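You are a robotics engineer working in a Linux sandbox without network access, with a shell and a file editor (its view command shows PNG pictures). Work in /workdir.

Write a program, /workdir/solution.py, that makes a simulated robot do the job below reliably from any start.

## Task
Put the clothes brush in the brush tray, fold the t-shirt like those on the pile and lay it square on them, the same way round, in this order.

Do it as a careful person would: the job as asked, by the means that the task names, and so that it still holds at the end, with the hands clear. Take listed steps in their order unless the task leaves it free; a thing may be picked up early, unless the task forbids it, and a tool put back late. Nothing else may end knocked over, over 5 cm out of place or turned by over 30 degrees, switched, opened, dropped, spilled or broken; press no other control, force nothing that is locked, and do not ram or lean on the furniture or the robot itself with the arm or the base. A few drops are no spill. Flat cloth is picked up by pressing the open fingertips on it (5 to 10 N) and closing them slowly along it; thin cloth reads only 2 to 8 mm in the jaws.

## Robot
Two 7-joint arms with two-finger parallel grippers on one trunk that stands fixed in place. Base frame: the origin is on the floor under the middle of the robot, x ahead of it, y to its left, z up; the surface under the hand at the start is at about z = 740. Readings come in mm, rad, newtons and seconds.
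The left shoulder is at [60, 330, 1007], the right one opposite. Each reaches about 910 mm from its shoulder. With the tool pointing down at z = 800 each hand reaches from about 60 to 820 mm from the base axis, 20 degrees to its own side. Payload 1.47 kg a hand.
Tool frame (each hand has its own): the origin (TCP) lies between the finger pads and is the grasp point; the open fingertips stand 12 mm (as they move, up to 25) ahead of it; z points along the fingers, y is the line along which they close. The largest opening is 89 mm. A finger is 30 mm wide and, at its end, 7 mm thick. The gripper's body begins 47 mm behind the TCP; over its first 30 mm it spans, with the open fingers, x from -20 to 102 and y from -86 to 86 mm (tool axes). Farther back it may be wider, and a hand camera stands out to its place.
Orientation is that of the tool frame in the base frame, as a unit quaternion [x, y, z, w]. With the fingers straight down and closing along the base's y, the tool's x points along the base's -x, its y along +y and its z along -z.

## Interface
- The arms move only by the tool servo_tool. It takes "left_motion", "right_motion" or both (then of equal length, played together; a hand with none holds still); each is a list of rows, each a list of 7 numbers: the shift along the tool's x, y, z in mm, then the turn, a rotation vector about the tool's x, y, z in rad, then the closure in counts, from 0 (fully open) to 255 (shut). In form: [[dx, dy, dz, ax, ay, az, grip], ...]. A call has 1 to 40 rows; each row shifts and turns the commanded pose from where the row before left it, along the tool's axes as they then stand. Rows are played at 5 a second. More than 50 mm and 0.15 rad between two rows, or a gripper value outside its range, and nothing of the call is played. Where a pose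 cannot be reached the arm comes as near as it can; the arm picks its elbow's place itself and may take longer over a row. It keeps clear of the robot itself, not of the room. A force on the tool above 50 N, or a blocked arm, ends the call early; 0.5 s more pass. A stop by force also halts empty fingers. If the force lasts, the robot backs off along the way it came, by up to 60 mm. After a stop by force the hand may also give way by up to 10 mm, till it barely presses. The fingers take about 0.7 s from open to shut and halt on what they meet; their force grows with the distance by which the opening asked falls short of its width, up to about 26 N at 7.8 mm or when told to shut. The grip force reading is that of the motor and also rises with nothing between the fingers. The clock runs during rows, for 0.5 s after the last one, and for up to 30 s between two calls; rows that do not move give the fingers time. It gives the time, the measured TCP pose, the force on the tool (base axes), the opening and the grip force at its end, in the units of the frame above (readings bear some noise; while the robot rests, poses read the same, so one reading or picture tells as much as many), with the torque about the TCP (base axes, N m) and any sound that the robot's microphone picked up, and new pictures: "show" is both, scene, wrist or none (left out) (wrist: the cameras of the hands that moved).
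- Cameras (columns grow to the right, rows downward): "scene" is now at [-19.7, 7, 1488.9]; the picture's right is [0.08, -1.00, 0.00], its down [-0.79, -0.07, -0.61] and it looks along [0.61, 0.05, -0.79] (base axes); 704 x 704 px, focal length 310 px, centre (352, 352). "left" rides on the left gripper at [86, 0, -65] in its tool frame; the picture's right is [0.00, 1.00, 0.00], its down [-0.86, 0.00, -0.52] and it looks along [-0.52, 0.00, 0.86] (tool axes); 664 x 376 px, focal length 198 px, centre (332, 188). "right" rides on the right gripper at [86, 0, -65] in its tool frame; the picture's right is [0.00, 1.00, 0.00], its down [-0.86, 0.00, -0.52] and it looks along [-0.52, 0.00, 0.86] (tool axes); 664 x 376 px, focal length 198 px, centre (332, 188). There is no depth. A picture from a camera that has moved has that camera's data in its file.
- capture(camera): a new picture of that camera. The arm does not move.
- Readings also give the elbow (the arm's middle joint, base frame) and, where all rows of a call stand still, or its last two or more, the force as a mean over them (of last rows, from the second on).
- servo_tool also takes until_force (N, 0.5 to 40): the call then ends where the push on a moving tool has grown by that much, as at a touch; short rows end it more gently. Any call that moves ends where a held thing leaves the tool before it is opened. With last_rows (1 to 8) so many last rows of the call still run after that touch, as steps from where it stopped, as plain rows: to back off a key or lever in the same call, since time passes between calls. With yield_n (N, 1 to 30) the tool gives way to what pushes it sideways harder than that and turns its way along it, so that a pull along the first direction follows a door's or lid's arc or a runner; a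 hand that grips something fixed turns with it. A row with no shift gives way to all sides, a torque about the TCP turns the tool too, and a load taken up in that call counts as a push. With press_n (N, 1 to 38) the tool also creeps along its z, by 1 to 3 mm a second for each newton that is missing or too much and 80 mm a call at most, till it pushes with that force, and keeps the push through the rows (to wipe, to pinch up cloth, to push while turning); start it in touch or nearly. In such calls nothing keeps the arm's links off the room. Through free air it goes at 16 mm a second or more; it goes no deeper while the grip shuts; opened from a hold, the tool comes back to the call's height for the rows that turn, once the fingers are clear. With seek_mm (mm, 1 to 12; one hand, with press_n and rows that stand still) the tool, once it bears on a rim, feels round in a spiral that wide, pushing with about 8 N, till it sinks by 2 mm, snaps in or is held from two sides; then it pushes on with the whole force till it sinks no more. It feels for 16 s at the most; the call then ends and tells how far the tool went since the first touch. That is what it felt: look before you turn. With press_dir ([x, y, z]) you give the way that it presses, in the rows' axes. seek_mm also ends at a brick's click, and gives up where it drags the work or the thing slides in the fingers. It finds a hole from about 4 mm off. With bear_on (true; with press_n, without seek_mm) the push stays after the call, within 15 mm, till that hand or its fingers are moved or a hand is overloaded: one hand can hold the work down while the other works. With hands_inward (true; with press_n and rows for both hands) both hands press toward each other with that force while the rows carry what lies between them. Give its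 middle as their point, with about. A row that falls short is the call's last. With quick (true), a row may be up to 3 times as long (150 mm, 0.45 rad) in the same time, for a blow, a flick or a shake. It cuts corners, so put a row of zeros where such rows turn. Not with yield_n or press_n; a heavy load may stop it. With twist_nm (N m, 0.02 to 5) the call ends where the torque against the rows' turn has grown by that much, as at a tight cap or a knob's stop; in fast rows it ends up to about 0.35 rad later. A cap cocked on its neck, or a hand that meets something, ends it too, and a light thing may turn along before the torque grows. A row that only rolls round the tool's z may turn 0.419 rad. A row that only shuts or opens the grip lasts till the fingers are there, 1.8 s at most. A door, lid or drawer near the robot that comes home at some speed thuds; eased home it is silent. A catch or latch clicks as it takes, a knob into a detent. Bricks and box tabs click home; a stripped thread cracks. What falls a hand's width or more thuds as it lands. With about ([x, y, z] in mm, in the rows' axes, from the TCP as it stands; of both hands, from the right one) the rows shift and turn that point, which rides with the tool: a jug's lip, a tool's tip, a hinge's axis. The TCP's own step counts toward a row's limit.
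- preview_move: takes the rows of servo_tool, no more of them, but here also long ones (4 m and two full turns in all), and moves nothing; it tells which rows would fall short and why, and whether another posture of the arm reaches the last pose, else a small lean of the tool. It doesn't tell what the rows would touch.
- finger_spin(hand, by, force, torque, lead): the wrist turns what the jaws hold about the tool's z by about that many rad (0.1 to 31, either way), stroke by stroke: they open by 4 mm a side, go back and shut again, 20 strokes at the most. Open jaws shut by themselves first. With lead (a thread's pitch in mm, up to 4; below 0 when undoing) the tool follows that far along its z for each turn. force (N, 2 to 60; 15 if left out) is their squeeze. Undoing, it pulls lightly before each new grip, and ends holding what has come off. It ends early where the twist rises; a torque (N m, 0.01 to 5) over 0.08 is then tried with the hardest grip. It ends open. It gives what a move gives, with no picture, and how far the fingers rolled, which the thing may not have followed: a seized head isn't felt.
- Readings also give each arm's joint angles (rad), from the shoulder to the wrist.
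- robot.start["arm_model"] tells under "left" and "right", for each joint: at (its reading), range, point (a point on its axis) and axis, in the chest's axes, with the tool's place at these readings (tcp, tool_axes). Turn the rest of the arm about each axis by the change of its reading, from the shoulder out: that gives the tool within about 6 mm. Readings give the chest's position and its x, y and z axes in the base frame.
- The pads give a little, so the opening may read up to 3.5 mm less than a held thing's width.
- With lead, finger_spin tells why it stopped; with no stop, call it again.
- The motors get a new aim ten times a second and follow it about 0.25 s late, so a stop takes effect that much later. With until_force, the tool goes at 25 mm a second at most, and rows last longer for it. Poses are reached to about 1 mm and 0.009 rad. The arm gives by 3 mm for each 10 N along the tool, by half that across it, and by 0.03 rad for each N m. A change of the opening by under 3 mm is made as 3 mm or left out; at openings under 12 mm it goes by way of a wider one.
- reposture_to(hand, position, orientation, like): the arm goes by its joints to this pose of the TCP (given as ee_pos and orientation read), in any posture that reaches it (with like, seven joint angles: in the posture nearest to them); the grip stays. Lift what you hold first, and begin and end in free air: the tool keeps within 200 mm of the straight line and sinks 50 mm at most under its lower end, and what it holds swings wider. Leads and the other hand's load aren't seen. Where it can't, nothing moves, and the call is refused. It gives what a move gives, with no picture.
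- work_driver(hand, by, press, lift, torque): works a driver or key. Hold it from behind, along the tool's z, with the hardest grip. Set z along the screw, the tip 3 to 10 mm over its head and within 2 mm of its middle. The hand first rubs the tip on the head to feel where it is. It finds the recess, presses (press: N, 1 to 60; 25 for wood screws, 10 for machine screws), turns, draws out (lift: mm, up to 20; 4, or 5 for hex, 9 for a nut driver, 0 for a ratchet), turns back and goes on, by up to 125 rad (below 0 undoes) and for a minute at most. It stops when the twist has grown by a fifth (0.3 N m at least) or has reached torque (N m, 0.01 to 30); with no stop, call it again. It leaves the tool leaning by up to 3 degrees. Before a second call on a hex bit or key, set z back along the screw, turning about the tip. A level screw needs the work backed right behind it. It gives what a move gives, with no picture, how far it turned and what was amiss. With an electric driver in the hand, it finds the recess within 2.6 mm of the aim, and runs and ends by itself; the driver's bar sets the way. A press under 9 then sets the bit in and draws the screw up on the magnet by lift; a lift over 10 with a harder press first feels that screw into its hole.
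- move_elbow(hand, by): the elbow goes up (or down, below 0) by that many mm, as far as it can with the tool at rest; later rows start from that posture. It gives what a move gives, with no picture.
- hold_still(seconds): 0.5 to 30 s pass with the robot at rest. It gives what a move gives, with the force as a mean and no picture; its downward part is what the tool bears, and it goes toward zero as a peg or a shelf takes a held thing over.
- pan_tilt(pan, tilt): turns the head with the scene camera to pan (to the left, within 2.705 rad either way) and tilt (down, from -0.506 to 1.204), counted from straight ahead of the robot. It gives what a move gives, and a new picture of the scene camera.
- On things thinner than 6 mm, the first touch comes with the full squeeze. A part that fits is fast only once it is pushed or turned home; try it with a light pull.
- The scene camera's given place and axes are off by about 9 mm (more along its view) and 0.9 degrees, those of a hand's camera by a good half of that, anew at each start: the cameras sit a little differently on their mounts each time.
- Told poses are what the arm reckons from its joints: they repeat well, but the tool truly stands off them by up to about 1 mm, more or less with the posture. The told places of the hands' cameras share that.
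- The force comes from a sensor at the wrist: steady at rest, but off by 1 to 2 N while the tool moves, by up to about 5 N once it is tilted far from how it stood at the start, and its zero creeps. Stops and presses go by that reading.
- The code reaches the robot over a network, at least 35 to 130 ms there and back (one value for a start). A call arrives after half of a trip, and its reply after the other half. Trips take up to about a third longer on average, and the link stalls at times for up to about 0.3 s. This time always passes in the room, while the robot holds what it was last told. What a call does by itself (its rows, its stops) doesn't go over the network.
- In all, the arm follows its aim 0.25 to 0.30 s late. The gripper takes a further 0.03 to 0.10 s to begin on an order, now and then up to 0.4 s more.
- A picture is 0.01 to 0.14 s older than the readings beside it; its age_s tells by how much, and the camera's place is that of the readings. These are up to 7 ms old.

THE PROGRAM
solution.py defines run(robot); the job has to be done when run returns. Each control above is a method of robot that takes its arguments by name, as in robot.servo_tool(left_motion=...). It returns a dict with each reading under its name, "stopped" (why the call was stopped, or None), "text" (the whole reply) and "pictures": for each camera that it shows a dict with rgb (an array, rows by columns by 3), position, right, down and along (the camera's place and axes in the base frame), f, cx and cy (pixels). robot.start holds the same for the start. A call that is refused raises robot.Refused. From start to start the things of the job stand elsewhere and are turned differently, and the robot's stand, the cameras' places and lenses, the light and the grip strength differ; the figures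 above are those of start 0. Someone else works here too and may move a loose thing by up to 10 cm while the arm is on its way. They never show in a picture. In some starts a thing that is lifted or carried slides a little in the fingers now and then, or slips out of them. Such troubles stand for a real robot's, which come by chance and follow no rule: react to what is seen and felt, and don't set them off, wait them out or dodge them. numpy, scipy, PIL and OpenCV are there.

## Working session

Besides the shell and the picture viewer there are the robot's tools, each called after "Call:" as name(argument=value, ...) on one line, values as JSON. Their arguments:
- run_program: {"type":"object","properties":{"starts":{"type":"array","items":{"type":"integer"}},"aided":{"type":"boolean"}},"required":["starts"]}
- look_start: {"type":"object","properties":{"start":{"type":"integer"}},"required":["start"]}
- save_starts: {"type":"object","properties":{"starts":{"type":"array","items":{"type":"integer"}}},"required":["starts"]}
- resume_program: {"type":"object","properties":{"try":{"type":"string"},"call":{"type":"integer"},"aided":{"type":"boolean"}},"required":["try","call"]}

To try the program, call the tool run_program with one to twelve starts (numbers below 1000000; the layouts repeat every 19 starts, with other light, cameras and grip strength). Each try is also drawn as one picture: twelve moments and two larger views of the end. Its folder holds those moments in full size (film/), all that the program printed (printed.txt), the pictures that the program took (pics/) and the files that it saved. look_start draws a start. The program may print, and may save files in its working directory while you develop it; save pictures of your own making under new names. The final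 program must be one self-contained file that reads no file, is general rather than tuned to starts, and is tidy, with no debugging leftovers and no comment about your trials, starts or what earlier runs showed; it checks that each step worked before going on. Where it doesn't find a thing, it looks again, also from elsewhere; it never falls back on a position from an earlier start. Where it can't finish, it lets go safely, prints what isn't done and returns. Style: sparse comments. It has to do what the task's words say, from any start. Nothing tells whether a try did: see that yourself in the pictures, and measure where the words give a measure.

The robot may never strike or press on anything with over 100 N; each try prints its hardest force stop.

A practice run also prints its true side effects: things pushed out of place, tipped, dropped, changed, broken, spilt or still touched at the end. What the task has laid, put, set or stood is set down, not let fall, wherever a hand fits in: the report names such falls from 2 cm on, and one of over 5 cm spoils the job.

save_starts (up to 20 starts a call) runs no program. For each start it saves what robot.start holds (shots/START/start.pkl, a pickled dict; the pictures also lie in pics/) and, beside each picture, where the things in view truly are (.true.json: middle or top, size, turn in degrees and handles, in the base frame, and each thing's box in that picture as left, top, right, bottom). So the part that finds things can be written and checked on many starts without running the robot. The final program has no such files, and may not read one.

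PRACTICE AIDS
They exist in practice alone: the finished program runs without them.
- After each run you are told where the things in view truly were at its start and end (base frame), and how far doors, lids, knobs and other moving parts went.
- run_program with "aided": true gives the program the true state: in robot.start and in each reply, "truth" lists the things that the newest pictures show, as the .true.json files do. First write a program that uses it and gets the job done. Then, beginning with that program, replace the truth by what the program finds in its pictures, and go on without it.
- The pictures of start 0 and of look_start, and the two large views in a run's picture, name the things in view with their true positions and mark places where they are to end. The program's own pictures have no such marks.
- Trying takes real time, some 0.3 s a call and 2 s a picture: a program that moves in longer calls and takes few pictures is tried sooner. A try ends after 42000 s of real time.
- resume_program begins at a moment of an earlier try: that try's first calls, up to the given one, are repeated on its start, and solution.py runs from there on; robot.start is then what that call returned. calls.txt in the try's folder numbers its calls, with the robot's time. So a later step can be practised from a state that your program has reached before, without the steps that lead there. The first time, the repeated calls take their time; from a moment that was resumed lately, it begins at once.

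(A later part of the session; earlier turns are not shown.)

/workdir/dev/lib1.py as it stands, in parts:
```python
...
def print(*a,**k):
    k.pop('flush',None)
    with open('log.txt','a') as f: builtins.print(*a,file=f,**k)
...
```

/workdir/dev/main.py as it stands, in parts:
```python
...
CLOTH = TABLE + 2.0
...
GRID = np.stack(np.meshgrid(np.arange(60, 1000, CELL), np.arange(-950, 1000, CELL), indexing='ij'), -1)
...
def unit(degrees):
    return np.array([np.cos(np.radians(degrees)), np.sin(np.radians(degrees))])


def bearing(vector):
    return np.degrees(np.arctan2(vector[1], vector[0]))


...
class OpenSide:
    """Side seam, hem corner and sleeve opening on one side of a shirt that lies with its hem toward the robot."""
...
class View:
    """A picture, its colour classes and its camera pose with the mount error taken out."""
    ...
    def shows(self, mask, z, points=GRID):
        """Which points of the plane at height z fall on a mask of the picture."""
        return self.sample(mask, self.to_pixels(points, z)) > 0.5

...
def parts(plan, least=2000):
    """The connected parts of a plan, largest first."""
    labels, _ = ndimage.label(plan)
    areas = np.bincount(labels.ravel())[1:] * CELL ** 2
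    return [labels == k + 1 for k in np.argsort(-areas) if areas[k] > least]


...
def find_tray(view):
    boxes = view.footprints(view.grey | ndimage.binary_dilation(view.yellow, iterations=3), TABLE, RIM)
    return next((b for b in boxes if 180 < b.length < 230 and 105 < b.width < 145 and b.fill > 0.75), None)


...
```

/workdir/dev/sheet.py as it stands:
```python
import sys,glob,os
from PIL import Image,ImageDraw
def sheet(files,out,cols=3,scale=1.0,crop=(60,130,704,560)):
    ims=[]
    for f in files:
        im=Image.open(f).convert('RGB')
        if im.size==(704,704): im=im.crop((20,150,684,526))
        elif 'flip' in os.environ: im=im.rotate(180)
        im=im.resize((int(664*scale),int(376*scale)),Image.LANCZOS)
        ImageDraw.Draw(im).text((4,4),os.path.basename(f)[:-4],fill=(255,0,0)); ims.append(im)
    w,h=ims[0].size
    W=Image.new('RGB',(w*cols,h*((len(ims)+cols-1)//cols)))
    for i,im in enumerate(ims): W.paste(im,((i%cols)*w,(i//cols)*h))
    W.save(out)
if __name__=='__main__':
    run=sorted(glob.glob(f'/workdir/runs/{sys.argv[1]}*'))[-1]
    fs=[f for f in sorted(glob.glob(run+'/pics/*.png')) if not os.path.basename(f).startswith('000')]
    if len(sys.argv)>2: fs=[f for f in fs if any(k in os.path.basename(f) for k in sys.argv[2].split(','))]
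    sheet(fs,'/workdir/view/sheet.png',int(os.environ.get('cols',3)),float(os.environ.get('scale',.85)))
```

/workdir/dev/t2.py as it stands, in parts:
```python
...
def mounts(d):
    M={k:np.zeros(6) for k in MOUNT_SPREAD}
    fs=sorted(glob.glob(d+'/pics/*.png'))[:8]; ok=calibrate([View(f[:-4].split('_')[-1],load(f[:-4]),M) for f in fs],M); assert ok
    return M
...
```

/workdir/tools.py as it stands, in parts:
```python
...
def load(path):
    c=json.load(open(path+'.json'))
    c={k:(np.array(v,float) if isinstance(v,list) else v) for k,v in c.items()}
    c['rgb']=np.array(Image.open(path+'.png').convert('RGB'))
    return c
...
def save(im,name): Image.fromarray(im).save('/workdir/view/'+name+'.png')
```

```bash
cd /workdir; for s in 2 3 6; do echo "=== $s"; grep -n -B4 -A3 TEXT runs/012_start$s/log.txt | cut -c1-420 | head -60; done
```

```text
=== 2
52-#24 [104s clk 34.3] servo_tool  carry_brush<hand_brush_over<stow_brush 
53-    left p=[598.0, -0.3, 799.7] F=[-0.2, 0.2, -0.7] w=42.0 q=[0.62, 0.73, -0.09, 1.49, 0.07, 0.92, 0.5] el=[254.0, 198.0, 1191.0]
54-#25 [141s clk 36.6] servo_tool  set_brush_down<hand_brush_over<stow_brush 
55-    left p=[598.7, -0.4, 777.8] F=[0.1, 0.1, 0.9] w=42.0 q=[0.61, 0.77, -0.08, 1.49, 0.07, 0.88, 0.5] el=[260.0, 195.0, 1181.0]
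56:    TEXT ["stopped in row 8 (left hand): the force on the tool changed by as much as was asked; the commanded pose now lies on the row's line, as far along as the tool got"]
57-#26 [156s clk 37.9] servo_tool  stow_brush<_run_code<_run_module_as_main 
58-    left p=[598.4, -0.4, 777.3] F=[-0.3, 0.0, -0.1] w=61.9 q=[0.61, 0.77, -0.08, 1.5, 0.07, 0.88, 0.5] el=[260.0, 195.0, 1182.0]
59-#27 [161s clk 40.0] servo_tool  rise<stow_brush<_run_code 
--
89-    right p=[593.4, 0.1, 775.2] F=[0.0, -0.1, 0.0] w=41.5 q=[0.44, 0.76, 0.15, 1.52, -0.13, 0.87, 0.63] el=[274.0, -221.0, 1183.0]
90-#40 [232s clk None] capture right view<brush_offset<take_brush
91-#41 [262s clk 59.9] servo_tool  carry_brush<put_in_tray<stow_brush 
92-    right p=[614.0, -49.8, 819.0] F=[0.3, -0.2, 0.2] w=0.0 q=[0.39, 0.66, 0.1, 1.54, -0.07, 0.93, 0.76] el=[263.0, -241.0, 1205.0]
93:    TEXT ['stopped in row 5 (right hand): the held thing left the tool; the commanded pose is now the measured one']
94-#42 [268s clk 61.3] servo_tool  stow_brush<_run_code<_run_module_as_main 
95-    right p=[614.0, -49.6, 819.1] F=[0.1, -0.1, -0.1] w=61.9 q=[0.39, 0.66, 0.1, 1.54, -0.08, 0.93, 0.77] el=[263.0, -240.0, 1205.0]
96-#43 [271s clk 62.5] servo_tool  rise<stow_brush<_run_code 
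--
132-#60 [345s clk 86.3] servo_tool  carry_brush<put_in_tray<stow_brush 
133-    right p=[743.6, -329.1, 818.1] F=[0.4, 0.4, -0.7] w=42.0 q=[0.11, 0.93, -0.19, 1.09, 0.16, 1.13, 1.67] el=[325.0, -310.0, 1141.0]
134-#61 [355s clk 89.6] servo_tool  set_brush_down<put_in_tray<stow_brush 
135-    right p=[743.9, -329.4, 775.2] F=[0.3, 0.0, 0.3] w=42.0 q=[0.11, 0.99, -0.18, 1.11, 0.18, 1.05, 1.66] el=[332.0, -309.0, 1125.0]
136:    TEXT ["stopped in row 13 (right hand): the force on the tool changed by as much as was asked; the commanded pose now lies on the row's line, as far along as the tool got"]
137-#62 [357s clk 90.9] servo_tool  stow_brush<_run_code<_run_module_as_main 
138-    right p=[743.9, -329.4, 775.2] F=[0.3, 0.1, 0.3] w=61.7 q=[0.11, 0.99, -0.18, 1.11, 0.18, 1.05, 1.66] el=[332.0, -309.0, 1125.0]
139-#63 [361s clk 92.9] servo_tool  rise<stow_brush<_run_code 
--
219-#91 [1351s clk 170.6] servo_tool  pinch<fold_side<fold_sides 
220-    left p=[579.6, 470.5, 810.2] F=[0.0, -0.1, 0.1] w=59.5 q=[0.28, 0.4, -0.52, 2.14, 0.21, 0.47, 0.32] el=[217.0, 312.0, 1259.0]
221-#92 [1359s clk 174.6] servo_tool  pinch<fold_side<fold_sides 
222-    right p=[185.1, 235.9, 818.3] F=[0.7, 0.1, -0.4] w=58.8 q=[0.88, 0.61, 0.56, 1.74, -0.39, 0.9, 1.39] el=[170.0, -154.0, 1221.0]
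223:    TEXT ['right hand out of reach, approached as far as the arm can: row 14 (row 14: the arm would meet the other arm; short by 38.0 mm and 0.017 rad)']
224-#93 [1363s clk 176.5] servo_tool  rise<let_go<_run_code 
225-    left p=[580.0, 470.9, 900.7] F=[0.2, -0.1, 0.1] w=59.5 q=[0.36, 0.22, -0.62, 2.08, 0.05, 0.69, 0.42] el=[169.0, 322.0, 1284.0] 
226-    right p=[184.5, 236.6, 899.5] F=[0.4, 0.6, -0.1] w=58.8 q=[0.86, 0.5, 0.6, 1.66, -0.31, 1.08, 1.34] el=[154.0, -176.0, 1243.0]
=== 3
52-#24 [108s clk 35.5] servo_tool  carry_brush<hand_brush_over<stow_brush 
53-    left p=[596.8, -0.4, 800.6] F=[-0.3, -0.2, -0.8] w=42.0 q=[0.82, 0.76, -0.35, 1.48, 0.29, 0.95, 0.38] el=[236.0, 170.0, 1186.0]
54-#25 [172s clk 37.6] servo_tool  set_brush_down<hand_brush_over<stow_brush 
55-    left p=[597.6, -0.4, 780.6] F=[0.2, -0.1, 0.7] w=42.0 q=[0.81, 0.79, -0.34, 1.49, 0.3, 0.91, 0.38] el=[241.0, 166.0, 1178.0]
56:    TEXT ["stopped in row 8 (left hand): the force on the tool changed by as much as was asked; the commanded pose now lies on the row's line, as far along as the tool got"]
57-#26 [198s clk 38.9] servo_tool  stow_brush<_run_code<_run_module_as_main 
58-    left p=[597.2, -0.2, 780.1] F=[0.0, -0.1, 0.1] w=61.9 q=[0.81, 0.79, -0.34, 1.49, 0.3, 0.91, 0.38] el=[241.0, 166.0, 1178.0]
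59-#27 [202s clk 40.2] servo_tool  rise<stow_brush<_run_code 
--
95-#44 [291s clk 62.6] servo_tool  carry_brush<put_in_tray<stow_brush 
96-    right p=[743.5, -281.8, 819.2] F=[0.1, 0.0, -1.0] w=42.0 q=[0.12, 0.94, -0.08, 1.07, 0.07, 1.15, 0.96] el=[326.0, -303.0, 1139.0]
97-#45 [300s clk 66.0] servo_tool  set_brush_down<put_in_tray<stow_brush 
98-    right p=[744.2, -281.5, 776.6] F=[0.0, -0.1, 0.0] w=42.0 q=[0.12, 0.99, -0.08, 1.1, 0.08, 1.05, 0.96] el=[332.0, -302.0, 1125.0]
99:    TEXT ["stopped in row 14 (right hand): the force on the tool changed by as much as was asked; the commanded pose now lies on the row's line, as far along as the tool got"]
100-#46 [305s clk 67.2] servo_tool  stow_brush<_run_code<_run_module_as_main 
101-    right p=[744.2, -281.5, 776.7] F=[-0.2, -0.2, -0.1] w=61.9 q=[0.12, 0.99, -0.08, 1.1, 0.08, 1.05, 0.96] el=[332.0, -302.0, 1125.0]
102-#47 [309s clk 69.3] servo_tool  rise<stow_brush<_run_code 
--
182-#75 [1316s clk 148.6] servo_tool  pinch<fold_side<fold_sides 
183-    left p=[698.4, 413.2, 810.7] F=[-0.2, 0.0, 0.1] w=59.5 q=[0.44, 0.77, -0.67, 1.65, 0.54, 0.72, 0.11] el=[285.0, 260.0, 1189.0]
184-#76 [1324s clk 152.6] servo_tool  pinch<fold_side<fold_sides 
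185-    right p=[238.6, 269.4, 816.5] F=[-0.1, -0.4, -0.1] w=59.2 q=[0.88, 0.76, 0.53, 1.49, -0.43, 1.0, 1.52] el=[189.0, -131.0, 1188.0]
186:    TEXT ['right hand out of reach, approached as far as the arm can: row 14 (row 14: the arm would meet the other arm; short by 37.0 mm and 0.0 rad)']
187-#77 [1327s clk 154.4] servo_tool  rise<let_go<_run_code 
188-    left p=[697.8, 412.8, 898.9] F=[-0.1, -0.2, -0.9] w=59.5 q=[-0.1, 0.51, -0.0, 1.61, -0.12, 0.84, 0.5] el=[247.0, 349.0, 1237.0] 
189-    right p=[238.8, 268.5, 900.1] F=[-0.1, -0.2, -0.4] w=59.2 q=[0.87, 0.66, 0.57, 1.41, -0.36, 1.18, 1.48] el=[176.0, -147.0, 1211.0]
=== 6
52-#24 [102s clk 32.9] servo_tool  carry_brush<hand_brush_over<stow_brush 
53-    left p=[597.2, -0.7, 798.9] F=[0.2, 0.1, -0.8] w=42.0 q=[0.56, 0.73, -0.01, 1.49, 0.01, 0.92, 0.54] el=[259.0, 206.0, 1190.0]
54-#25 [155s clk 35.0] servo_tool  set_brush_down<hand_brush_over<stow_brush 
55-    left p=[598.6, -1.3, 777.8] F=[0.2, 0.1, 0.5] w=42.0 q=[0.56, 0.77, -0.01, 1.49, 0.01, 0.88, 0.54] el=[265.0, 203.0, 1181.0]
56:    TEXT ["stopped in row 8 (left hand): the force on the tool changed by as much as was asked; the commanded pose now lies on the row's line, as far along as the tool got"]
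57-#26 [178s clk 36.3] servo_tool  stow_brush<_run_code<_run_module_as_main 
58-    left p=[598.5, -1.0, 777.1] F=[0.0, 0.1, 0.2] w=62.0 q=[0.56, 0.77, -0.01, 1.49, 0.01, 0.88, 0.54] el=[265.0, 203.0, 1181.0]
59-#27 [182s clk 37.7] servo_tool  rise<stow_brush<_run_code 
--
95-#44 [270s clk 60.8] servo_tool  carry_brush<put_in_tray<stow_brush 
96-    right p=[762.5, -391.2, 819.3] F=[0.3, -0.3, -1.2] w=42.0 q=[-0.02, 1.01, -0.13, 0.95, 0.13, 1.16, 0.97] el=[336.0, -343.0, 1119.0]
97-#45 [280s clk 64.2] servo_tool  set_brush_down<put_in_tray<stow_brush 
98-    right p=[762.5, -392.2, 777.0] F=[-0.1, 0.1, 0.6] w=42.0 q=[-0.02, 1.06, -0.13, 0.97, 0.13, 1.09, 0.96] el=[341.0, -343.0, 1103.0]
99:    TEXT ["stopped in row 14 (right hand): the force on the tool changed by as much as was asked; the commanded pose now lies on the row's line, as far along as the tool got"]
100-#46 [284s clk 65.4] servo_tool  stow_brush<_run_code<_run_module_as_main 
101-    right p=[762.5, -392.2, 777.0] F=[0.5, 0.2, 0.0] w=62.0 q=[-0.02, 1.06, -0.13, 0.97, 0.13, 1.09, 0.96] el=[341.0, -343.0, 1103.0]
102-#47 [289s clk 67.4] servo_tool  rise<stow_brush<_run_code 
--
182-#75 [1294s clk 146.7] servo_tool  pinch<fold_side<fold_sides 
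183-    left p=[670.7, 402.4, 810.6] F=[0.2, -0.1, 0.2] w=60.0 q=[0.21, 0.58, -0.34, 1.81, 0.15, 0.6, 0.39] el=[262.0, 305.0, 1224.0]
184-#76 [1301s clk 150.0] servo_tool  pinch<fold_side<fold_sides 
185-    right p=[211.4, 251.5, 815.0] F=[0.0, -0.6, -0.6] w=60.0 q=[0.84, 0.7, 0.59, 1.63, -0.45, 0.96, 1.55] el=[186.0, -145.0, 1203.0]
186:    TEXT ['right hand out of reach, approached as far as the arm can: row 13 (row 13: the arm would meet the other arm; short by 25.0 mm and 0.0 rad)']
187-#77 [1305s clk 151.8] servo_tool  rise<let_go<_run_code 
188-    left p=[671.4, 402.1, 899.5] F=[0.3, 0.0, -0.1] w=60.0 q=[0.26, 0.45, -0.41, 1.74, 0.11, 0.8, 0.4] el=[230.0, 305.0, 1250.0] 
189-    right p=[211.1, 251.6, 881.6] F=[0.1, 0.1, -0.4] w=60.0 q=[0.83, 0.61, 0.63, 1.58, -0.39, 1.09, 1.51] el=[174.0, -161.0, 1224.0]
190:    TEXT ['right hand out of reach, approached as far as the arm can: row 2 (row 2: the arm would meet the other arm; short by 19.0 mm and 0.0 rad)']
191-#78 [1315s clk 156.9] servo_tool  park<let_go<_run_code 
192-    left p=[329.9, 518.6, 1000.6] F=[0.3, 0.0, 0.2] w=87.2 q=[0.06, -0.61, -0.54, 2.41, -0.32, 1.28, 0.21] el=[-69.0, 364.0, 1273.0] 
193-    right p=[331.0, -520.1, 998.2] F=[0.2, 0.0, -0.2] w=87.2 q=[-0.08, -0.56, -0.45, 2.41, -0.24, 1.25, 0.13] el=[-56.0, -344.0, 1281.0]
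```

```bash
cd /workdir; cat > dev/scenes.py <<'E'
import sys,glob,os
sys.path.insert(0,'/workdir/dev')
from sheet import sheet
# usage: scenes.py RUN idx_from_end,... starts...
run=sys.argv[1]; idx=[int(i) for i in sys.argv[2].split(',')]
from PIL import Image,ImageDraw
ims=[]
for s in sys.argv[3:]:
    fs=sorted(glob.glob(f'/workdir/runs/{run}_start{s}/pics/*scene.png'))
    for i in idx:
        try: f=fs[i]
        except IndexError: f=fs[-1]
        im=Image.open(f).convert('RGB').crop((90,170,640,520))
        ImageDraw.Draw(im).text((4,4),f's{s} '+os.path.basename(f)[:-4],fill=(255,0,0)); ims.append(im)
cols=int(os.environ.get('cols',3)); w,h=ims[0].size
W=Image.new('RGB',(w*cols,h*((len(ims)+cols-1)//cols)))
for i,im in enumerate(ims): W.paste(im,((i%cols)*w,(i//cols)*h))
W.save('/workdir/view/sheet.png')
E
ls runs/012_start1/pics/*.png | xargs -n1 basename | tr '\n' ' '; echo; ls runs/012_start2/pics/*.png | xargs -n1 basename| tr '\n' ' '; python dev/scenes.py 012 -2,-1 2 3 6
```

```text
000_left.png 000_right.png 000_scene.png 005_left.png 006_right.png 009_left.png 010_right.png 012_scene.png 014_scene.png 016_scene.png 019_left.png 021_left.png 026_left.png 034_scene.png 036_scene.png 039_right.png 042_right.png 047_right.png 049_right.png 050_right.png 058_scene.png 060_scene.png 062_scene.png 064_scene.png 066_right.png 069_scene.png 074_right.png 075_left.png 081_right.png 092_scene.png 097_left.png 098_right.png 108_scene.png 110_scene.png 114_left.png 115_right.png 120_left.png 127_scene.png 129_scene.png 138_scene.png 140_scene.png 142_right.png 147_scene.png 149_right.png 153_left.png 154_right.png 171_right.png 
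000_left.png 000_right.png 000_scene.png 005_left.png 006_right.png 009_left.png 010_right.png 012_scene.png 014_scene.png 016_scene.png 019_left.png 021_left.png 026_left.png 034_scene.png 036_scene.png 039_right.png 042_right.png 047_right.png 053_scene.png 055_scene.png 058_right.png 061_right.png 066_right.png 068_right.png 069_right.png 077_scene.png 079_scene.png 081_scene.png 083_scene.png 085_right.png 088_scene.png 093_right.png 094_left.png 105_scene.png 
```

View /workdir/view/sheet.png

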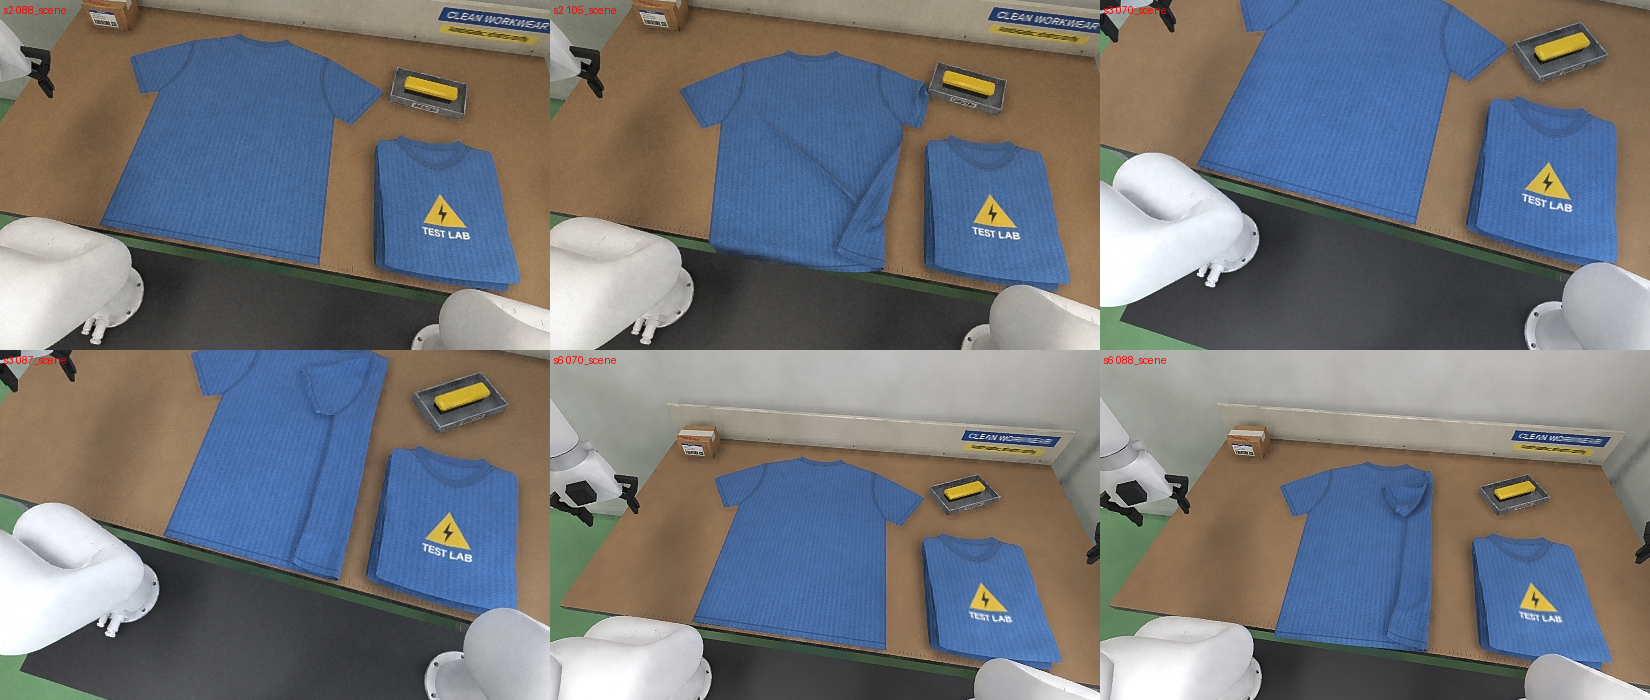

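```bash
cd /workdir; sed -n 168,222p runs/012_start2/log.txt | cut -c1-330; echo; echo ======; grep -n -A40 "#6[5-9] " runs/012_start1/log.txt | head -50 | cut -c1-330
```

```text
    TRUTH {'name': 'folded blue t-shirt', 'centre': [397.0, -325.0, 749.0], 'size': [286.0, 372.0, 20.0], 'yaw': -90.0, 'tilt': 0, 'foot_top_z': [736.0, 762.0]}
#72 [394s clk 103.7] servo_tool  look<measure_pile<fold_shirt 
    right p=[382.5, -284.0, 1095.0] F=[0.2, 0.2, 0.0] w=86.9 q=[-0.26, -0.52, 0.43, 2.13, -0.05, 1.53, 1.69] el=[-36.0, -282.0, 1285.0]
#73 [395s clk None] capture right view<look<measure_pile
#74 [607s clk 136.4] servo_tool  park<search<shirt 
    left p=[330.9, 519.6, 999.6] F=[-0.2, 0.2, 0.0] w=86.9 q=[0.09, -0.61, -0.57, 2.4, -0.33, 1.28, 0.23] el=[-70.0, 370.0, 1272.0] 
    right p=[329.8, -519.6, 999.4] F=[0.1, 0.4, -0.2] w=86.9 q=[-0.12, -0.55, -0.41, 2.41, -0.22, 1.25, 0.12] el=[-55.0, -337.0, 1282.0]
#75 [610s clk None] capture scene view<search<shirt
    TRUTH {'name': 'blue t-shirt', 'centre': [565.0, 170.0, 742.0], 'corners': [[198.0, -79.0, 742.0], [738.0, -202.0, 742.0], [739.0, 542.0, 742.0], [198.0, 419.0, 742.0]], 'top_z': 746.0, 'own_corners': [[198.0, -79.0, 742.0], [198.0, 419.0, 742.0], [748.0, 532.0, 741.0], [747.0, -192.0, 741.0]], 'lies_open': 1.0, 'neck': [878
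    TRUTH {'name': 'folded blue t-shirt', 'centre': [393.0, -332.0, 769.0], 'size': [286.0, 372.0, 20.0], 'yaw': -87.0, 'tilt': 0, 'foot_top_z': [760.0, 779.0]}
    TRUTH {'name': 'folded blue t-shirt', 'centre': [397.0, -325.0, 749.0], 'size': [286.0, 372.0, 20.0], 'yaw': -90.0, 'tilt': 0, 'foot_top_z': [736.0, 762.0]}
#76 [616s clk 138.9] servo_tool  fold_side<fold_sides<fold_shirt 
    left p=[399.1, 249.8, 950.0] F=[0.0, 0.1, 0.1] w=86.9 q=[0.48, -0.4, -0.23, 2.47, -0.1, 1.06, 0.32] el=[6.0, 371.0, 1297.0] 
    right p=[450.3, -329.6, 949.4] F=[0.1, 0.5, 0.0] w=86.9 q=[0.19, -0.25, -0.18, 2.35, -0.05, 1.04, 0.05] el=[41.0, -343.0, 1304.0]
#77 [622s clk 141.3] servo_tool  pinch<fold_side<fold_sides 
    right p=[702.6, -183.1, 811.4] F=[0.1, 0.6, -0.1] w=59.5 q=[0.37, 0.71, -0.14, 1.54, -0.08, 0.74, 0.83] el=[278.0, -253.0, 1195.0]
#78 [629s clk 144.0] servo_tool  pinch<fold_side<fold_sides 
    left p=[231.6, -74.3, 807.4] F=[-0.2, 0.2, -0.3] w=60.5 q=[0.83, 0.18, 0.33, 2.35, -0.09, 0.62, 1.24] el=[115.0, 244.0, 1287.0]
#79 [631s clk None] capture right view<pinch<fold_side
#80 [632s clk None] capture left view<pinch<fold_side
#81 [656s clk 146.0] servo_tool  pinch<fold_side<fold_sides 
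    left p=[233.7, -76.5, 763.3] F=[-0.5, 0.3, 1.4] w=60.5 q=[0.9, 0.3, 0.25, 2.35, -0.16, 0.5, 1.28] el=[133.0, 216.0, 1272.0] 
    right p=[700.7, -193.2, 771.3] F=[-0.8, -2.0, 6.4] w=61.9 q=[0.37, 0.77, -0.16, 1.57, -0.09, 0.66, 0.84] el=[288.0, -250.0, 1181.0]
#82 [837s clk 148.4] servo_tool  pinch<fold_side<fold_sides 
    left p=[234.3, -50.5, 766.8] F=[-0.3, -0.7, 5.9] w=4.3 q=[0.87, 0.23, 0.26, 2.44, -0.14, 0.49, 1.24] el=[124.0, 232.0, 1281.0] 
    right p=[713.3, -169.2, 768.6] F=[-0.1, -1.3, 5.6] w=23.5 q=[0.39, 0.83, -0.14, 1.46, -0.08, 0.7, 0.86] el=[296.0, -242.0, 1165.0]
#83 [972s clk 150.7] servo_tool  fold_side<fold_sides<fold_shirt 
    left p=[233.1, -176.0, 833.7] F=[0.2, 0.1, -0.1] w=4.3 q=[0.96, 0.39, 0.3, 1.95, -0.17, 0.82, 1.35] el=[138.0, 190.0, 1258.0] 
    right p=[713.1, -296.0, 836.1] F=[0.4, 0.0, 0.0] w=23.5 q=[0.2, 0.64, -0.15, 1.58, -0.05, 0.74, 0.63] el=[275.0, -294.0, 1210.0]
#84 [1190s clk 155.1] servo_tool  fold_side<fold_sides<fold_shirt 
    left p=[236.6, -34.7, 780.1] F=[0.0, -0.2, 0.1] w=4.3 q=[0.83, 0.16, 0.28, 2.48, -0.09, 0.51, 1.19] el=[114.0, 250.0, 1289.0] 
    right p=[715.7, 58.8, 785.0] F=[0.2, 0.1, 0.4] w=23.5 q=[0.42, 0.96, 0.15, 1.36, -0.32, 0.32, 0.24] el=[303.0, -214.0, 1133.0]
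#85 [1277s clk 157.1] servo_tool  release<fold_side<fold_sides 
    left p=[238.0, 23.4, 780.1] F=[-0.4, -0.2, -0.1] w=45.6 q=[0.77, 0.02, 0.27, 2.66, -0.01, 0.46, 1.05] el=[90.0, 281.0, 1299.0] 
    right p=[689.8, 110.6, 785.0] F=[0.3, 0.0, 0.2] w=45.1 q=[0.54, 0.98, 0.1, 1.31, -0.33, 0.35, 0.34] el=[291.0, -186.0, 1128.0]
#86 [1313s clk 158.2] servo_tool  release<fold_side<fold_sides 
    left p=[238.0, 23.5, 849.7] F=[-0.3, -0.1, -0.5] w=45.1 q=[0.78, -0.2, 0.27, 2.62, 0.08, 0.72, 0.99] el=[44.0, 326.0, 1304.0] 
    right p=[689.4, 109.7, 854.4] F=[0.3, 0.2, -0.7] w=45.1 q=[0.52, 0.85, 0.13, 1.32, -0.3, 0.47, 0.3] el=[278.0, -198.0, 1161.0]
#87 [1331s clk 160.8] servo_tool  fold_side<fold_sides<fold_shirt 
    left p=[269.4, 272.6, 879.6] F=[-0.1, 0.1, 0.2] w=45.6 q=[0.43, -0.89, -0.18, 2.98, -0.16, 1.05, 0.39] el=[-114.0, 420.0, 1231.0] 
    right p=[630.1, 70.4, 913.9] F=[0.1, -0.3, 0.0] w=45.1 q=[0.48, 0.52, 0.15, 1.7, -0.29, 0.42, 0.32] el=[225.0, -235.0, 1236.0]
#88 [1339s clk 165.3] servo_tool  park<search<shirt 
    left p=[329.1, 520.0, 1000.6] F=[-0.3, -0.1, 0.3] w=88.8 q=[0.09, -0.61, -0.57, 2.4, -0.33, 1.29, 0.22] el=[-70.0, 370.0, 1272.0] 
    right p=[329.9, -519.5, 1001.4] F=[0.0, 0.5, 0.1] w=88.8 q=[-0.19, -0.54, -0.35, 2.41, -0.19, 1.25, 0.09] el=[-49.0, -327.0, 1284.0]
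#89 [1341s clk None] capture scene view<search<shirt
    TRUTH {'name': 'blue t-shirt', 'centre': [511.0, 103.0, 742.0], 'corners': [[745.0, -189.0, 747.0], [741.0, 356.0, 741.0], [182.0, 272.0, 729.0], [191.0, -106.0, 743.0]], 'top_z': 769.0, 'own_corners': [[211.0, -5.0, 758.0], [178.0, 253.0, 663.0], [620.0, 487.0, 741.0], [745.0, -189.0, 747.0]], 'lies_open': 0.9, 'neck': [813
    TRUTH {'name': 'folded blue t-shirt', 'centre': [393.0, -332.0, 769.0], 'size': [286.0, 372.0, 20.0], 'yaw': -87.0, 'tilt': 0, 'foot_top_z': [760.0, 779.0]}
    TRUTH {'name': 'folded blue t-shirt', 'centre': [397.0, -325.0, 749.0], 'size': [286.0, 372.0, 20.0], 'yaw': -90.0, 'tilt': 0, 'foot_top_z': [736.0, 762.0]}
#90 [1347s clk 168.4] servo_tool  fold_side<fold_sides<fold_shirt 
    left p=[450.9, 331.3, 950.2] F=[-0.1, 0.0, -0.1] w=88.8 q=[0.42, -0.27, -0.4, 2.35, -0.12, 1.04, 0.11] el=[40.0, 361.0, 1302.0] 
    right p=[400.6, -250.9, 950.7] F=[-0.3, 0.4, -0.1] w=88.8 q=[0.17, -0.4, 0.05, 2.48, 0.02, 1.05, 0.21] el=[-4.0, -338.0, 1298.0]
#91 [1351s clk 170.6] servo_tool  pinch<fold_side<fold_sides 
    left p=[579.6, 470.5, 810.2] F=[0.0, -0.1, 0.1] w=59.5 q=[0.28, 0.4, -0.52, 2.14, 0.21, 0.47, 0.32] el=[217.0, 312.0, 1259.0]
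#92 [1359s clk 174.6] servo_tool  pinch<fold_side<fold_sides 
    right p=[185.1, 235.9, 818.3] F=[0.7, 0.1, -0.4] w=58.8 q=[0.88, 0.61, 0.56, 1.74, -0.39, 0.9, 1.39] el=[170.0, -154.0, 1221.0]

======
151:#65 [429s clk 117.0] servo_tool  pinch<fold_side<fold_sides 
152-    left p=[233.7, -125.3, 763.4] F=[0.3, 0.3, 3.5] w=60.0 q=[0.94, 0.41, 0.26, 2.17, -0.19, 0.59, 1.34] el=[146.0, 189.0, 1255.0] 
153-    right p=[701.8, -242.6, 770.9] F=[-1.1, -2.3, 7.9] w=62.4 q=[0.34, 0.75, -0.2, 1.62, -0.02, 0.62, 0.76] el=[287.0, -262.0, 1187.0]
154:#66 [503s clk 119.4] servo_tool  pinch<fold_side<fold_sides 
155-    left p=[233.9, -99.7, 767.4] F=[0.7, -1.5, 4.7] w=4.3 q=[0.91, 0.34, 0.26, 2.27, -0.18, 0.54, 1.32] el=[138.0, 206.0, 1266.0] 
156-    right p=[714.6, -218.0, 769.4] F=[-0.6, -0.7, 6.1] w=0.0 q=[0.35, 0.8, -0.19, 1.52, -0.02, 0.67, 0.78] el=[295.0, -254.0, 1173.0]
157:#67 [563s clk 121.0] servo_tool  pinch<fold_side<fold_sides 
158-    right p=[714.4, -216.5, 794.9] F=[0.0, -0.1, 0.0] w=60.4 q=[0.36, 0.76, -0.19, 1.52, -0.02, 0.72, 0.78] el=[288.0, -256.0, 1184.0]
159:#68 [601s clk 122.0] servo_tool  pinch<fold_side<fold_sides 
160-    right p=[702.8, -234.6, 810.4] F=[0.8, -0.3, -0.4] w=60.4 q=[0.34, 0.68, -0.2, 1.6, -0.02, 0.71, 0.76] el=[276.0, -264.0, 1201.0]
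161:#69 [605s clk None] capture right view<pinch<fold_side
162-#70 [712s clk 123.7] servo_tool  pinch<fold_side<fold_sides 
163-    right p=[700.1, -241.7, 768.1] F=[-0.5, -0.4, 4.6] w=60.8 q=[0.33, 0.75, -0.19, 1.62, -0.02, 0.62, 0.75] el=[288.0, -263.0, 1186.0]
164-#71 [881s clk 126.1] servo_tool  pinch<fold_side<fold_sides 
165-    right p=[714.6, -220.0, 772.2] F=[-1.9, -2.0, 8.2] w=7.6 q=[0.35, 0.8, -0.19, 1.52, -0.02, 0.67, 0.78] el=[294.0, -255.0, 1174.0]
166-#72 [978s clk 127.7] servo_tool  fold_side<fold_sides<fold_shirt 
167-    left p=[233.6, -175.3, 832.9] F=[0.9, -0.5, -0.6] w=4.3 q=[0.96, 0.39, 0.3, 1.95, -0.16, 0.82, 1.36] el=[138.0, 191.0, 1258.0] 
168-    right p=[712.0, -294.6, 832.6] F=[0.0, 0.3, -2.3] w=7.6 q=[0.24, 0.65, -0.19, 1.59, 0.0, 0.74, 0.64] el=[275.0, -288.0, 1209.0]
169-#73 [1207s clk 132.3] servo_tool  fold_side<fold_sides<fold_shirt 
170-    left p=[236.3, -34.7, 780.2] F=[0.3, -0.2, 0.3] w=4.3 q=[0.82, 0.16, 0.28, 2.48, -0.08, 0.51, 1.18] el=[114.0, 250.0, 1289.0] 
171-    right p=[717.6, 59.1, 784.1] F=[1.5, 0.1, 1.7] w=7.2 q=[0.42, 0.96, 0.14, 1.34, -0.28, 0.33, 0.17] el=[304.0, -213.0, 1131.0]
172-#74 [1302s clk 134.2] servo_tool  release<fold_side<fold_sides 
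173-    left p=[238.9, 22.9, 780.8] F=[0.5, -0.1, -0.1] w=45.1 q=[0.77, 0.02, 0.27, 2.66, 0.0, 0.46, 1.04] el=[90.0, 282.0, 1299.0] 
174-    right p=[690.0, 109.5, 781.9] F=[1.5, -0.7, -0.7] w=45.6 q=[0.54, 0.98, 0.09, 1.31, -0.29, 0.35, 0.28] el=[291.0, -185.0, 1126.0]
175-#75 [1333s clk 135.2] servo_tool  release<fold_side<fold_sides 
176-    left p=[238.3, 22.5, 850.7] F=[0.6, -0.1, 0.1] w=45.1 q=[0.77, -0.2, 0.27, 2.62, 0.09, 0.72, 0.98] el=[44.0, 326.0, 1304.0] 
177-    right p=[689.3, 108.8, 851.1] F=[1.1, -0.6, -1.2] w=45.6 q=[0.52, 0.86, 0.12, 1.32, -0.27, 0.46, 0.25] el=[278.0, -197.0, 1160.0]
178-#76 [1337s clk 137.1] servo_tool  fold_side<fold_sides<fold_shirt 
179-    left p=[268.2, 272.3, 881.8] F=[0.2, -0.4, 0.1] w=45.1 q=[0.43, -0.9, -0.18, 2.98, -0.15, 1.06, 0.39] el=[-116.0, 420.0, 1230.0] 
180-    right p=[629.5, 68.9, 911.0] F=[1.0, -0.9, -0.9] w=45.6 q=[0.49, 0.52, 0.14, 1.71, -0.26, 0.41, 0.26] el=[224.0, -234.0, 1236.0]
181-#77 [1345s clk 141.5] servo_tool  park<search<shirt 
182-    left p=[331.0, 519.3, 1001.6] F=[0.8, -0.1, -0.2] w=88.8 q=[0.09, -0.61, -0.57, 2.4, -0.33, 1.29, 0.22] el=[-69.0, 370.0, 1272.0] 
183-    right p=[330.4, -519.3, 1000.7] F=[0.0, 0.1, -0.2] w=88.8 q=[-0.18, -0.54, -0.35, 2.41, -0.19, 1.25, 0.09] el=[-49.0, -328.0, 1284.0]
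184-#78 [1347s clk None] capture scene view<search<shirt
185-    TRUTH {'name': 'blue t-shirt', 'centre': [558.0, 73.0, 744.0], 'corners': [[192.0, -102.0, 755.0], [848.0, -118.0, 750.0], [731.0, 398.0, 742.0], [190.0, 276.0, 742.0]], 'top_z': 761.0, 'own_corners': [[206.0, -1.0, 758.0], [190.0, 276.0, 742.0], [740.0, 388.0, 741.0], [744.0, 90.0, 745.0]], 'lies_open': 0.79, 'neck': [8
186-    TRUTH {'name': 'folded blue t-shirt', 'centre': [390.0, -369.0, 769.0], 'size': [286.0, 372.0, 20.0], 'yaw': -89.0, 'tilt': 0, 'foot_top_z': [760.0, 779.0]}
187-    TRUTH {'name': 'folded blue t-shirt', 'centre': [396.0, -365.0, 749.0], 'size': [286.0, 372.0, 20.0], 'yaw': -92.0, 'tilt': 0, 'foot_top_z': [736.0, 762.0]}
188-#79 [1352s clk 144.5] servo_tool  fold_side<fold_sides<fold_shirt 
189-    left p=[450.6, 330.3, 949.4] F=[0.5, -0.2, -0.2] w=88.8 q=[0.42, -0.27, -0.4, 2.35, -0.12, 1.04, 0.1] el=[40.0, 361.0, 1302.0] 
190-    right p=[399.2, -251.1, 949.6] F=[0.1, 0.0, -0.1] w=88.8 q=[0.18, -0.4, 0.04, 2.48, 0.02, 1.06, 0.21] el=[-4.0, -340.0, 1298.0]
191-#80 [1356s clk 146.7] servo_tool  pinch<fold_side<fold_sides 
192-    left p=[688.9, 384.5, 808.4] F=[0.4, -0.1, 0.0] w=60.4 q=[0.32, 0.66, -0.44, 1.72, 0.27, 0.65, 0.32] el=[274.0, 283.0, 1209.0]
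193-#81 [1363s clk 150.2] servo_tool  pinch<fold_side<fold_sides 
194-    right p=[218.6, 273.9, 806.6] F=[0.1, 0.2, 0.0] w=61.6 q=[0.96, 0.76, 0.48, 1.5, -0.39, 0.98, 1.54] el=[177.0, -123.0, 1187.0]
195-#82 [1365s clk None] capture left view<pinch<fold_side
196-#83 [1366s clk None] capture right view<pinch<fold_side
197-#84 [1398s clk 152.3] servo_tool  pinch<fold_side<fold_sides 
198-    left p=[688.9, 385.8, 766.0] F=[1.0, -0.3, 1.3] w=60.4 q=[0.29, 0.74, -0.4, 1.73, 0.3, 0.55, 0.31] el=[289.0, 283.0, 1191.0] 
199-    right p=[220.9, 274.4, 764.2] F=[0.2, -0.7, 2.9] w=59.2 q=[0.97, 0.83, 0.44, 1.52, -0.42, 0.89, 1.55] el=[182.0, -113.0, 1170.0]
200-#85 [1560s clk 154.7] servo_tool  pinch<fold_side<fold_sides 
```

```bash
cd /workdir; python - <<'E'
import sys; sys.path.insert(0,'dev')
from sheet import sheet
sheet(['runs/012_start2/pics/093_right.png','runs/012_start2/pics/094_left.png','runs/012_start1/pics/069_scene.png','runs/012_start1/pics/074_right.png','runs/012_start1/pics/081_right.png','runs/012_start1/pics/092_scene.png'],'view/sheet.png',3,0.9)
E
```

```text
(no output)
```

View /workdir/view/sheet.png

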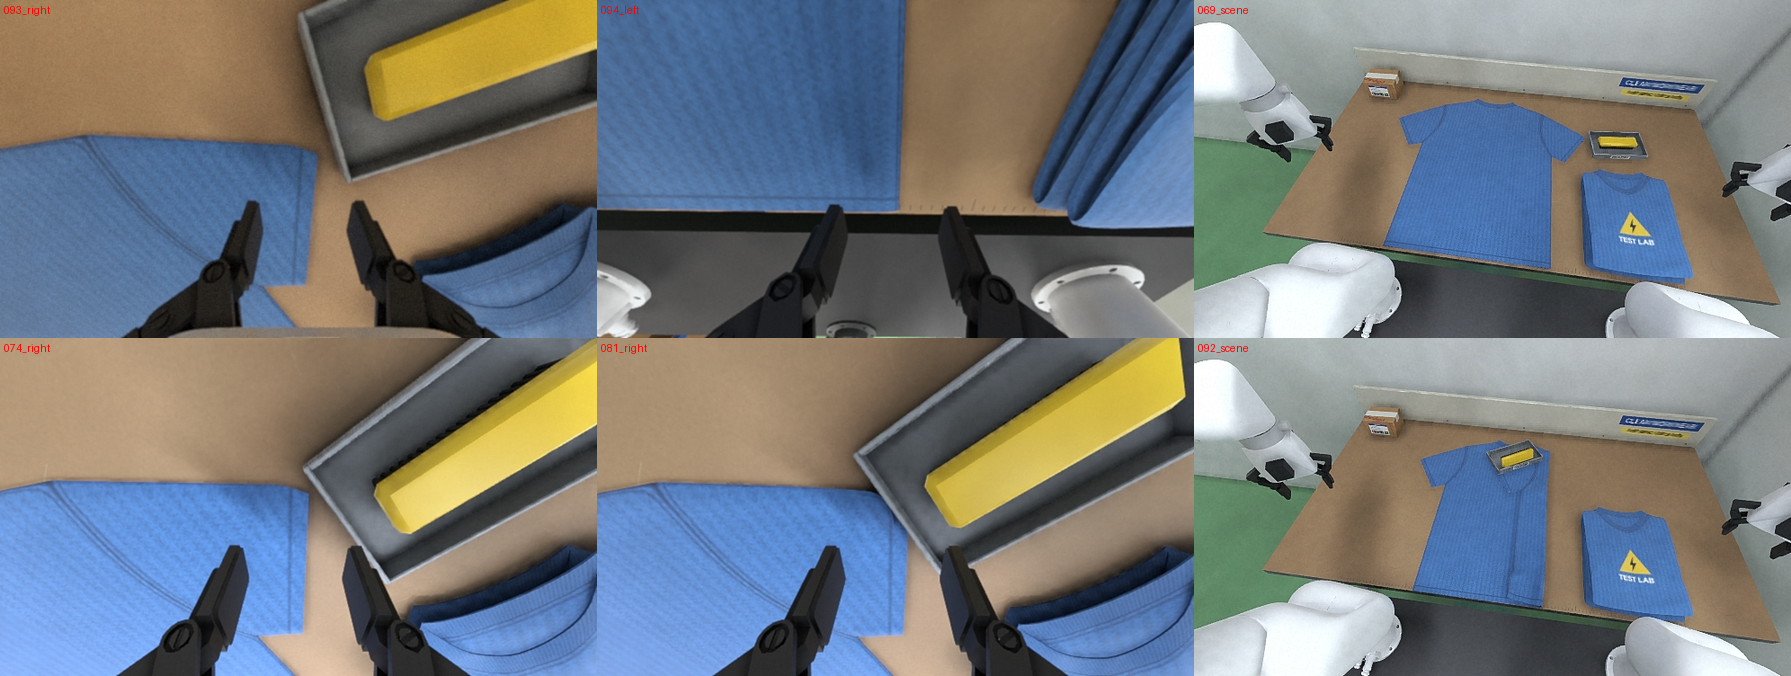

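```bash
cd /workdir; ls shots | tr '\n' ' '; ls shots/900000 shots/900000/pics 2>/dev/null; cat shots/900000/pics/*scene*.true.json | head -c 2500; cat dev/t2.py | head -40; cat tools.py
```

```text
0 1 10 11 12 13 14 15 16 17 18 2 3 4 5 6 7 8 9 900000 900001 900002 900003 900004 900005 900006 900007 900008 900009 900010 900011 900012 900013 900014 900015 900016 900017 900018 900019 shots/900000:
pics
start.pkl

shots/900000/pics:
000_left.json
000_left.png
000_left.true.json
000_right.json
000_right.png
000_right.true.json
000_scene.json
000_scene.png
000_scene.true.json
{"time_s": 0.0, "things": [{"name": "clothes brush", "centre": [552.0, 560.0, 756.0], "size": [140.0, 42.0, 33.0], "yaw": 1.0, "tilt": 0, "foot_top_z": [740.0, 773.0], "box": [210, 251, 241, 290]}, {"name": "brush tray", "top": [772.0, -346.0, 744.0], "size": [188.0, 108.0], "yaw": -126.0}, {"name": "blue t-shirt", "centre": [565.0, 170.0, 742.0], "corners": [[198.0, -79.0, 742.0], [738.0, -202.0, 742.0], [738.0, 542.0, 742.0], [198.0, 419.0, 742.0]], "top_z": 746.0, "own_corners": [[198.0, -79.0, 742.0], [198.0, 419.0, 742.0], [748.0, 532.0, 741.0], [747.0, -192.0, 741.0]], "lies_open": 1.0, "neck": [878.0, 170.0, 742.0], "box": [221, 217, 475, 430]}, {"name": "folded blue t-shirt", "centre": [391.0, -322.0, 769.0], "size": [286.0, 372.0, 20.0], "yaw": -89.0, "tilt": 0, "foot_top_z": [760.0, 779.0], "box": [468, 314, 595, 457]}, {"name": "folded blue t-shirt", "centre": [397.0, -318.0, 749.0], "size": [286.0, 372.0, 20.0], "yaw": -91.0, "tilt": 0, "foot_top_z": [736.0, 762.0], "box": [460, 322, 584, 463]}]}import sys,glob
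sys.path.insert(0,'/workdir'); sys.path.insert(0,'/workdir/dev')
from tools import load,save
from main import *
def mounts(d):
    M={k:np.zeros(6) for k in MOUNT_SPREAD}
    fs=sorted(glob.glob(d+'/pics/*.png'))[:8]; ok=calibrate([View(f[:-4].split('_')[-1],load(f[:-4]),M) for f in fs],M); assert ok
    return M
def classes(v):
    im=np.zeros(v.blue.shape+(3,),'u1'); im[v.blue]=(0,0,255); im[v.wood]=(120,70,20); im[v.yellow]=(255,255,0); im[v.grey]=128; return im
if __name__=='__main__':
    d='/workdir/runs/010_start2'; M=mounts(d); ims=[]
    fs=sorted(glob.glob(d+'/pics/*.png')); fs=[[f for f in fs if 'scene' in f][-1]]+[f for f in fs if 'right' in f][-4:-2]
    for f in fs:
        c=load(f[:-4]); v=View(f[:-4].split('_')[-1],c,M)
        print([(b.centre.round(),round(b.length),round(b.width),round(b.fill,2)) for b in v.footprints(v.grey|v.yellow,740,764)])
        ims.append(np.vstack([x[150:526,20:684] if 'scene' in f else x for x in(c['rgb'],classes(v))]))
    save(np.hstack(ims),'m')
import numpy as np, cv2, json, pickle
from PIL import Image
def load(path):
    c=json.load(open(path+'.json'))
    c={k:(np.array(v,float) if isinstance(v,list) else v) for k,v in c.items()}
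    c['rgb']=np.array(Image.open(path+'.png').convert('RGB'))
    return c
def project(c,P):
    d=np.asarray(P,float)-c['position']
    z=d@c['along']
    return np.stack([c['cx']+c['f']*(d@c['right'])/z,c['cy']+c['f']*(d@c['down'])/z],-1),z
def top(c,z=742,x=(100,1100),y=(-800,900),s=1.0,grid=True):
    xs=np.arange(x[1],x[0],-s); ys=np.arange(y[1],y[0],-s)
    X,Y=np.meshgrid(xs,ys,indexing='ij')
    uv,d=project(c,np.stack([X,Y,np.full_like(X,z)],-1))
    uv[d<=0]=-10
    im=cv2.remap(c['rgb'],(uv[...,0]-.5).astype('f4'),(uv[...,1]-.5).astype('f4'),cv2.INTER_CUBIC)
    if grid:
        for gx in range(int(np.ceil(x[0]/100))*100,x[1]+1,100):
            for gy in range(int(np.ceil(y[0]/100))*100,y[1]+1,100):
                p=(int((y[1]-gy)/s),int((x[1]-gx)/s))
                cv2.drawMarker(im,p,(255,255,255),cv2.MARKER_CROSS,7,1)
            cv2.putText(im,str(gx),(2,int((x[1]-gx)/s)+4),0,.4,(255,255,0),1)
        for gy in range(int(np.ceil(y[0]/100))*100,y[1]+1,100):
            cv2.putText(im,str(gy),(int((y[1]-gy)/s)-12,12),0,.4,(255,255,0),1)
    return im
def save(im,name): Image.fromarray(im).save('/workdir/view/'+name+'.png')
```

```bash
cd /workdir; cat > dev/g1.py <<'E'
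import sys,glob,json
sys.path.insert(0,'/workdir'); sys.path.insert(0,'/workdir/dev')
from t2 import *
d='/workdir/runs/012_start1'; M=mounts(d)
v=View('scene',load(d+'/pics/069_scene'),M)
pts=GRID[parts(v.shows(v.blue,CLOTH),50000)[0]]
m=OpenSide(pts,-1); print(m.corner,m.cuff,bearing(m.cuff_out),m.length)
t=find_tray(v); print(t.centre,t.yaw,t.length,t.width)
rel=pts-[0,120]
S=1.5
tiles=[]
for s in range(19):
    th={t['name']:t for t in json.load(open(f'/workdir/shots/{s}/pics/000_scene.true.json'))['things'][::-1]}
    yc=th['blue t-shirt']['centre'][1]; tr=th['brush tray']; pl=th['folded blue t-shirt']
    im=np.full((300,300,3),200,'u1')
    def px(p): return np.c_[(-(p[:,1])-200)/1.0,(850-p[:,0])/1.0].astype(np.int32)
    q=px(rel); ok=(q>=0).all(1)&(q<299).all(1)
    for dx in(0,1):
        for dy in (0,1): im[q[ok,1]+dy,q[ok,0]+dx]=(60,90,220)
    def rect(c,yaw,L,W): 
        a,b=unit(yaw),unit(yaw+90); return np.array([c+a*L/2*i+b*W/2*j for i,j in((1,1),(1,-1),(-1,-1),(-1,1))])
    T=rect(np.array(tr['top'][:2])-[0,yc],tr['yaw'],200,120)
    cv2.fillPoly(im,[px(T)],(80,80,80))
    cv2.fillPoly(im,[px(rect(np.array(pl['centre'][:2])-[0,yc],pl['yaw'],286,372))],(20,40,140))
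    c=m.cuff-[0,120]
    cv2.fillPoly(im,[px(rect(c+m.cuff_out*33,bearing(m.cuff_out),10,30))],(255,0,0))
    cv2.fillPoly(im,[px(rect(c-m.cuff_out*37,bearing(m.cuff_out),10,30))],(255,0,0))
    dist=min(-cv2.pointPolygonTest(T.astype('f4'),tuple(map(float,p)),True) for p in rel[rel[:,1]<-300])
    cv2.putText(im,f'{s} gap {dist:.0f}',(5,20),0,.6,(0,0,0),2); im[-1]=0; im[:,-1]=0
    tiles.append(im)
tiles.append(tiles[0]*0)
save(np.vstack([np.hstack(tiles[i:i+5]) for i in range(0,20,5)]),'m')
E
python dev/g1.py
```

```text
[ 198. -126.] [ 706.5958494 -237.4769092] -121.08750532347995 698.0
[ 703.53714009 -372.75654819] -84.05313634872437 205.06792534726884 128.15076814117356
```

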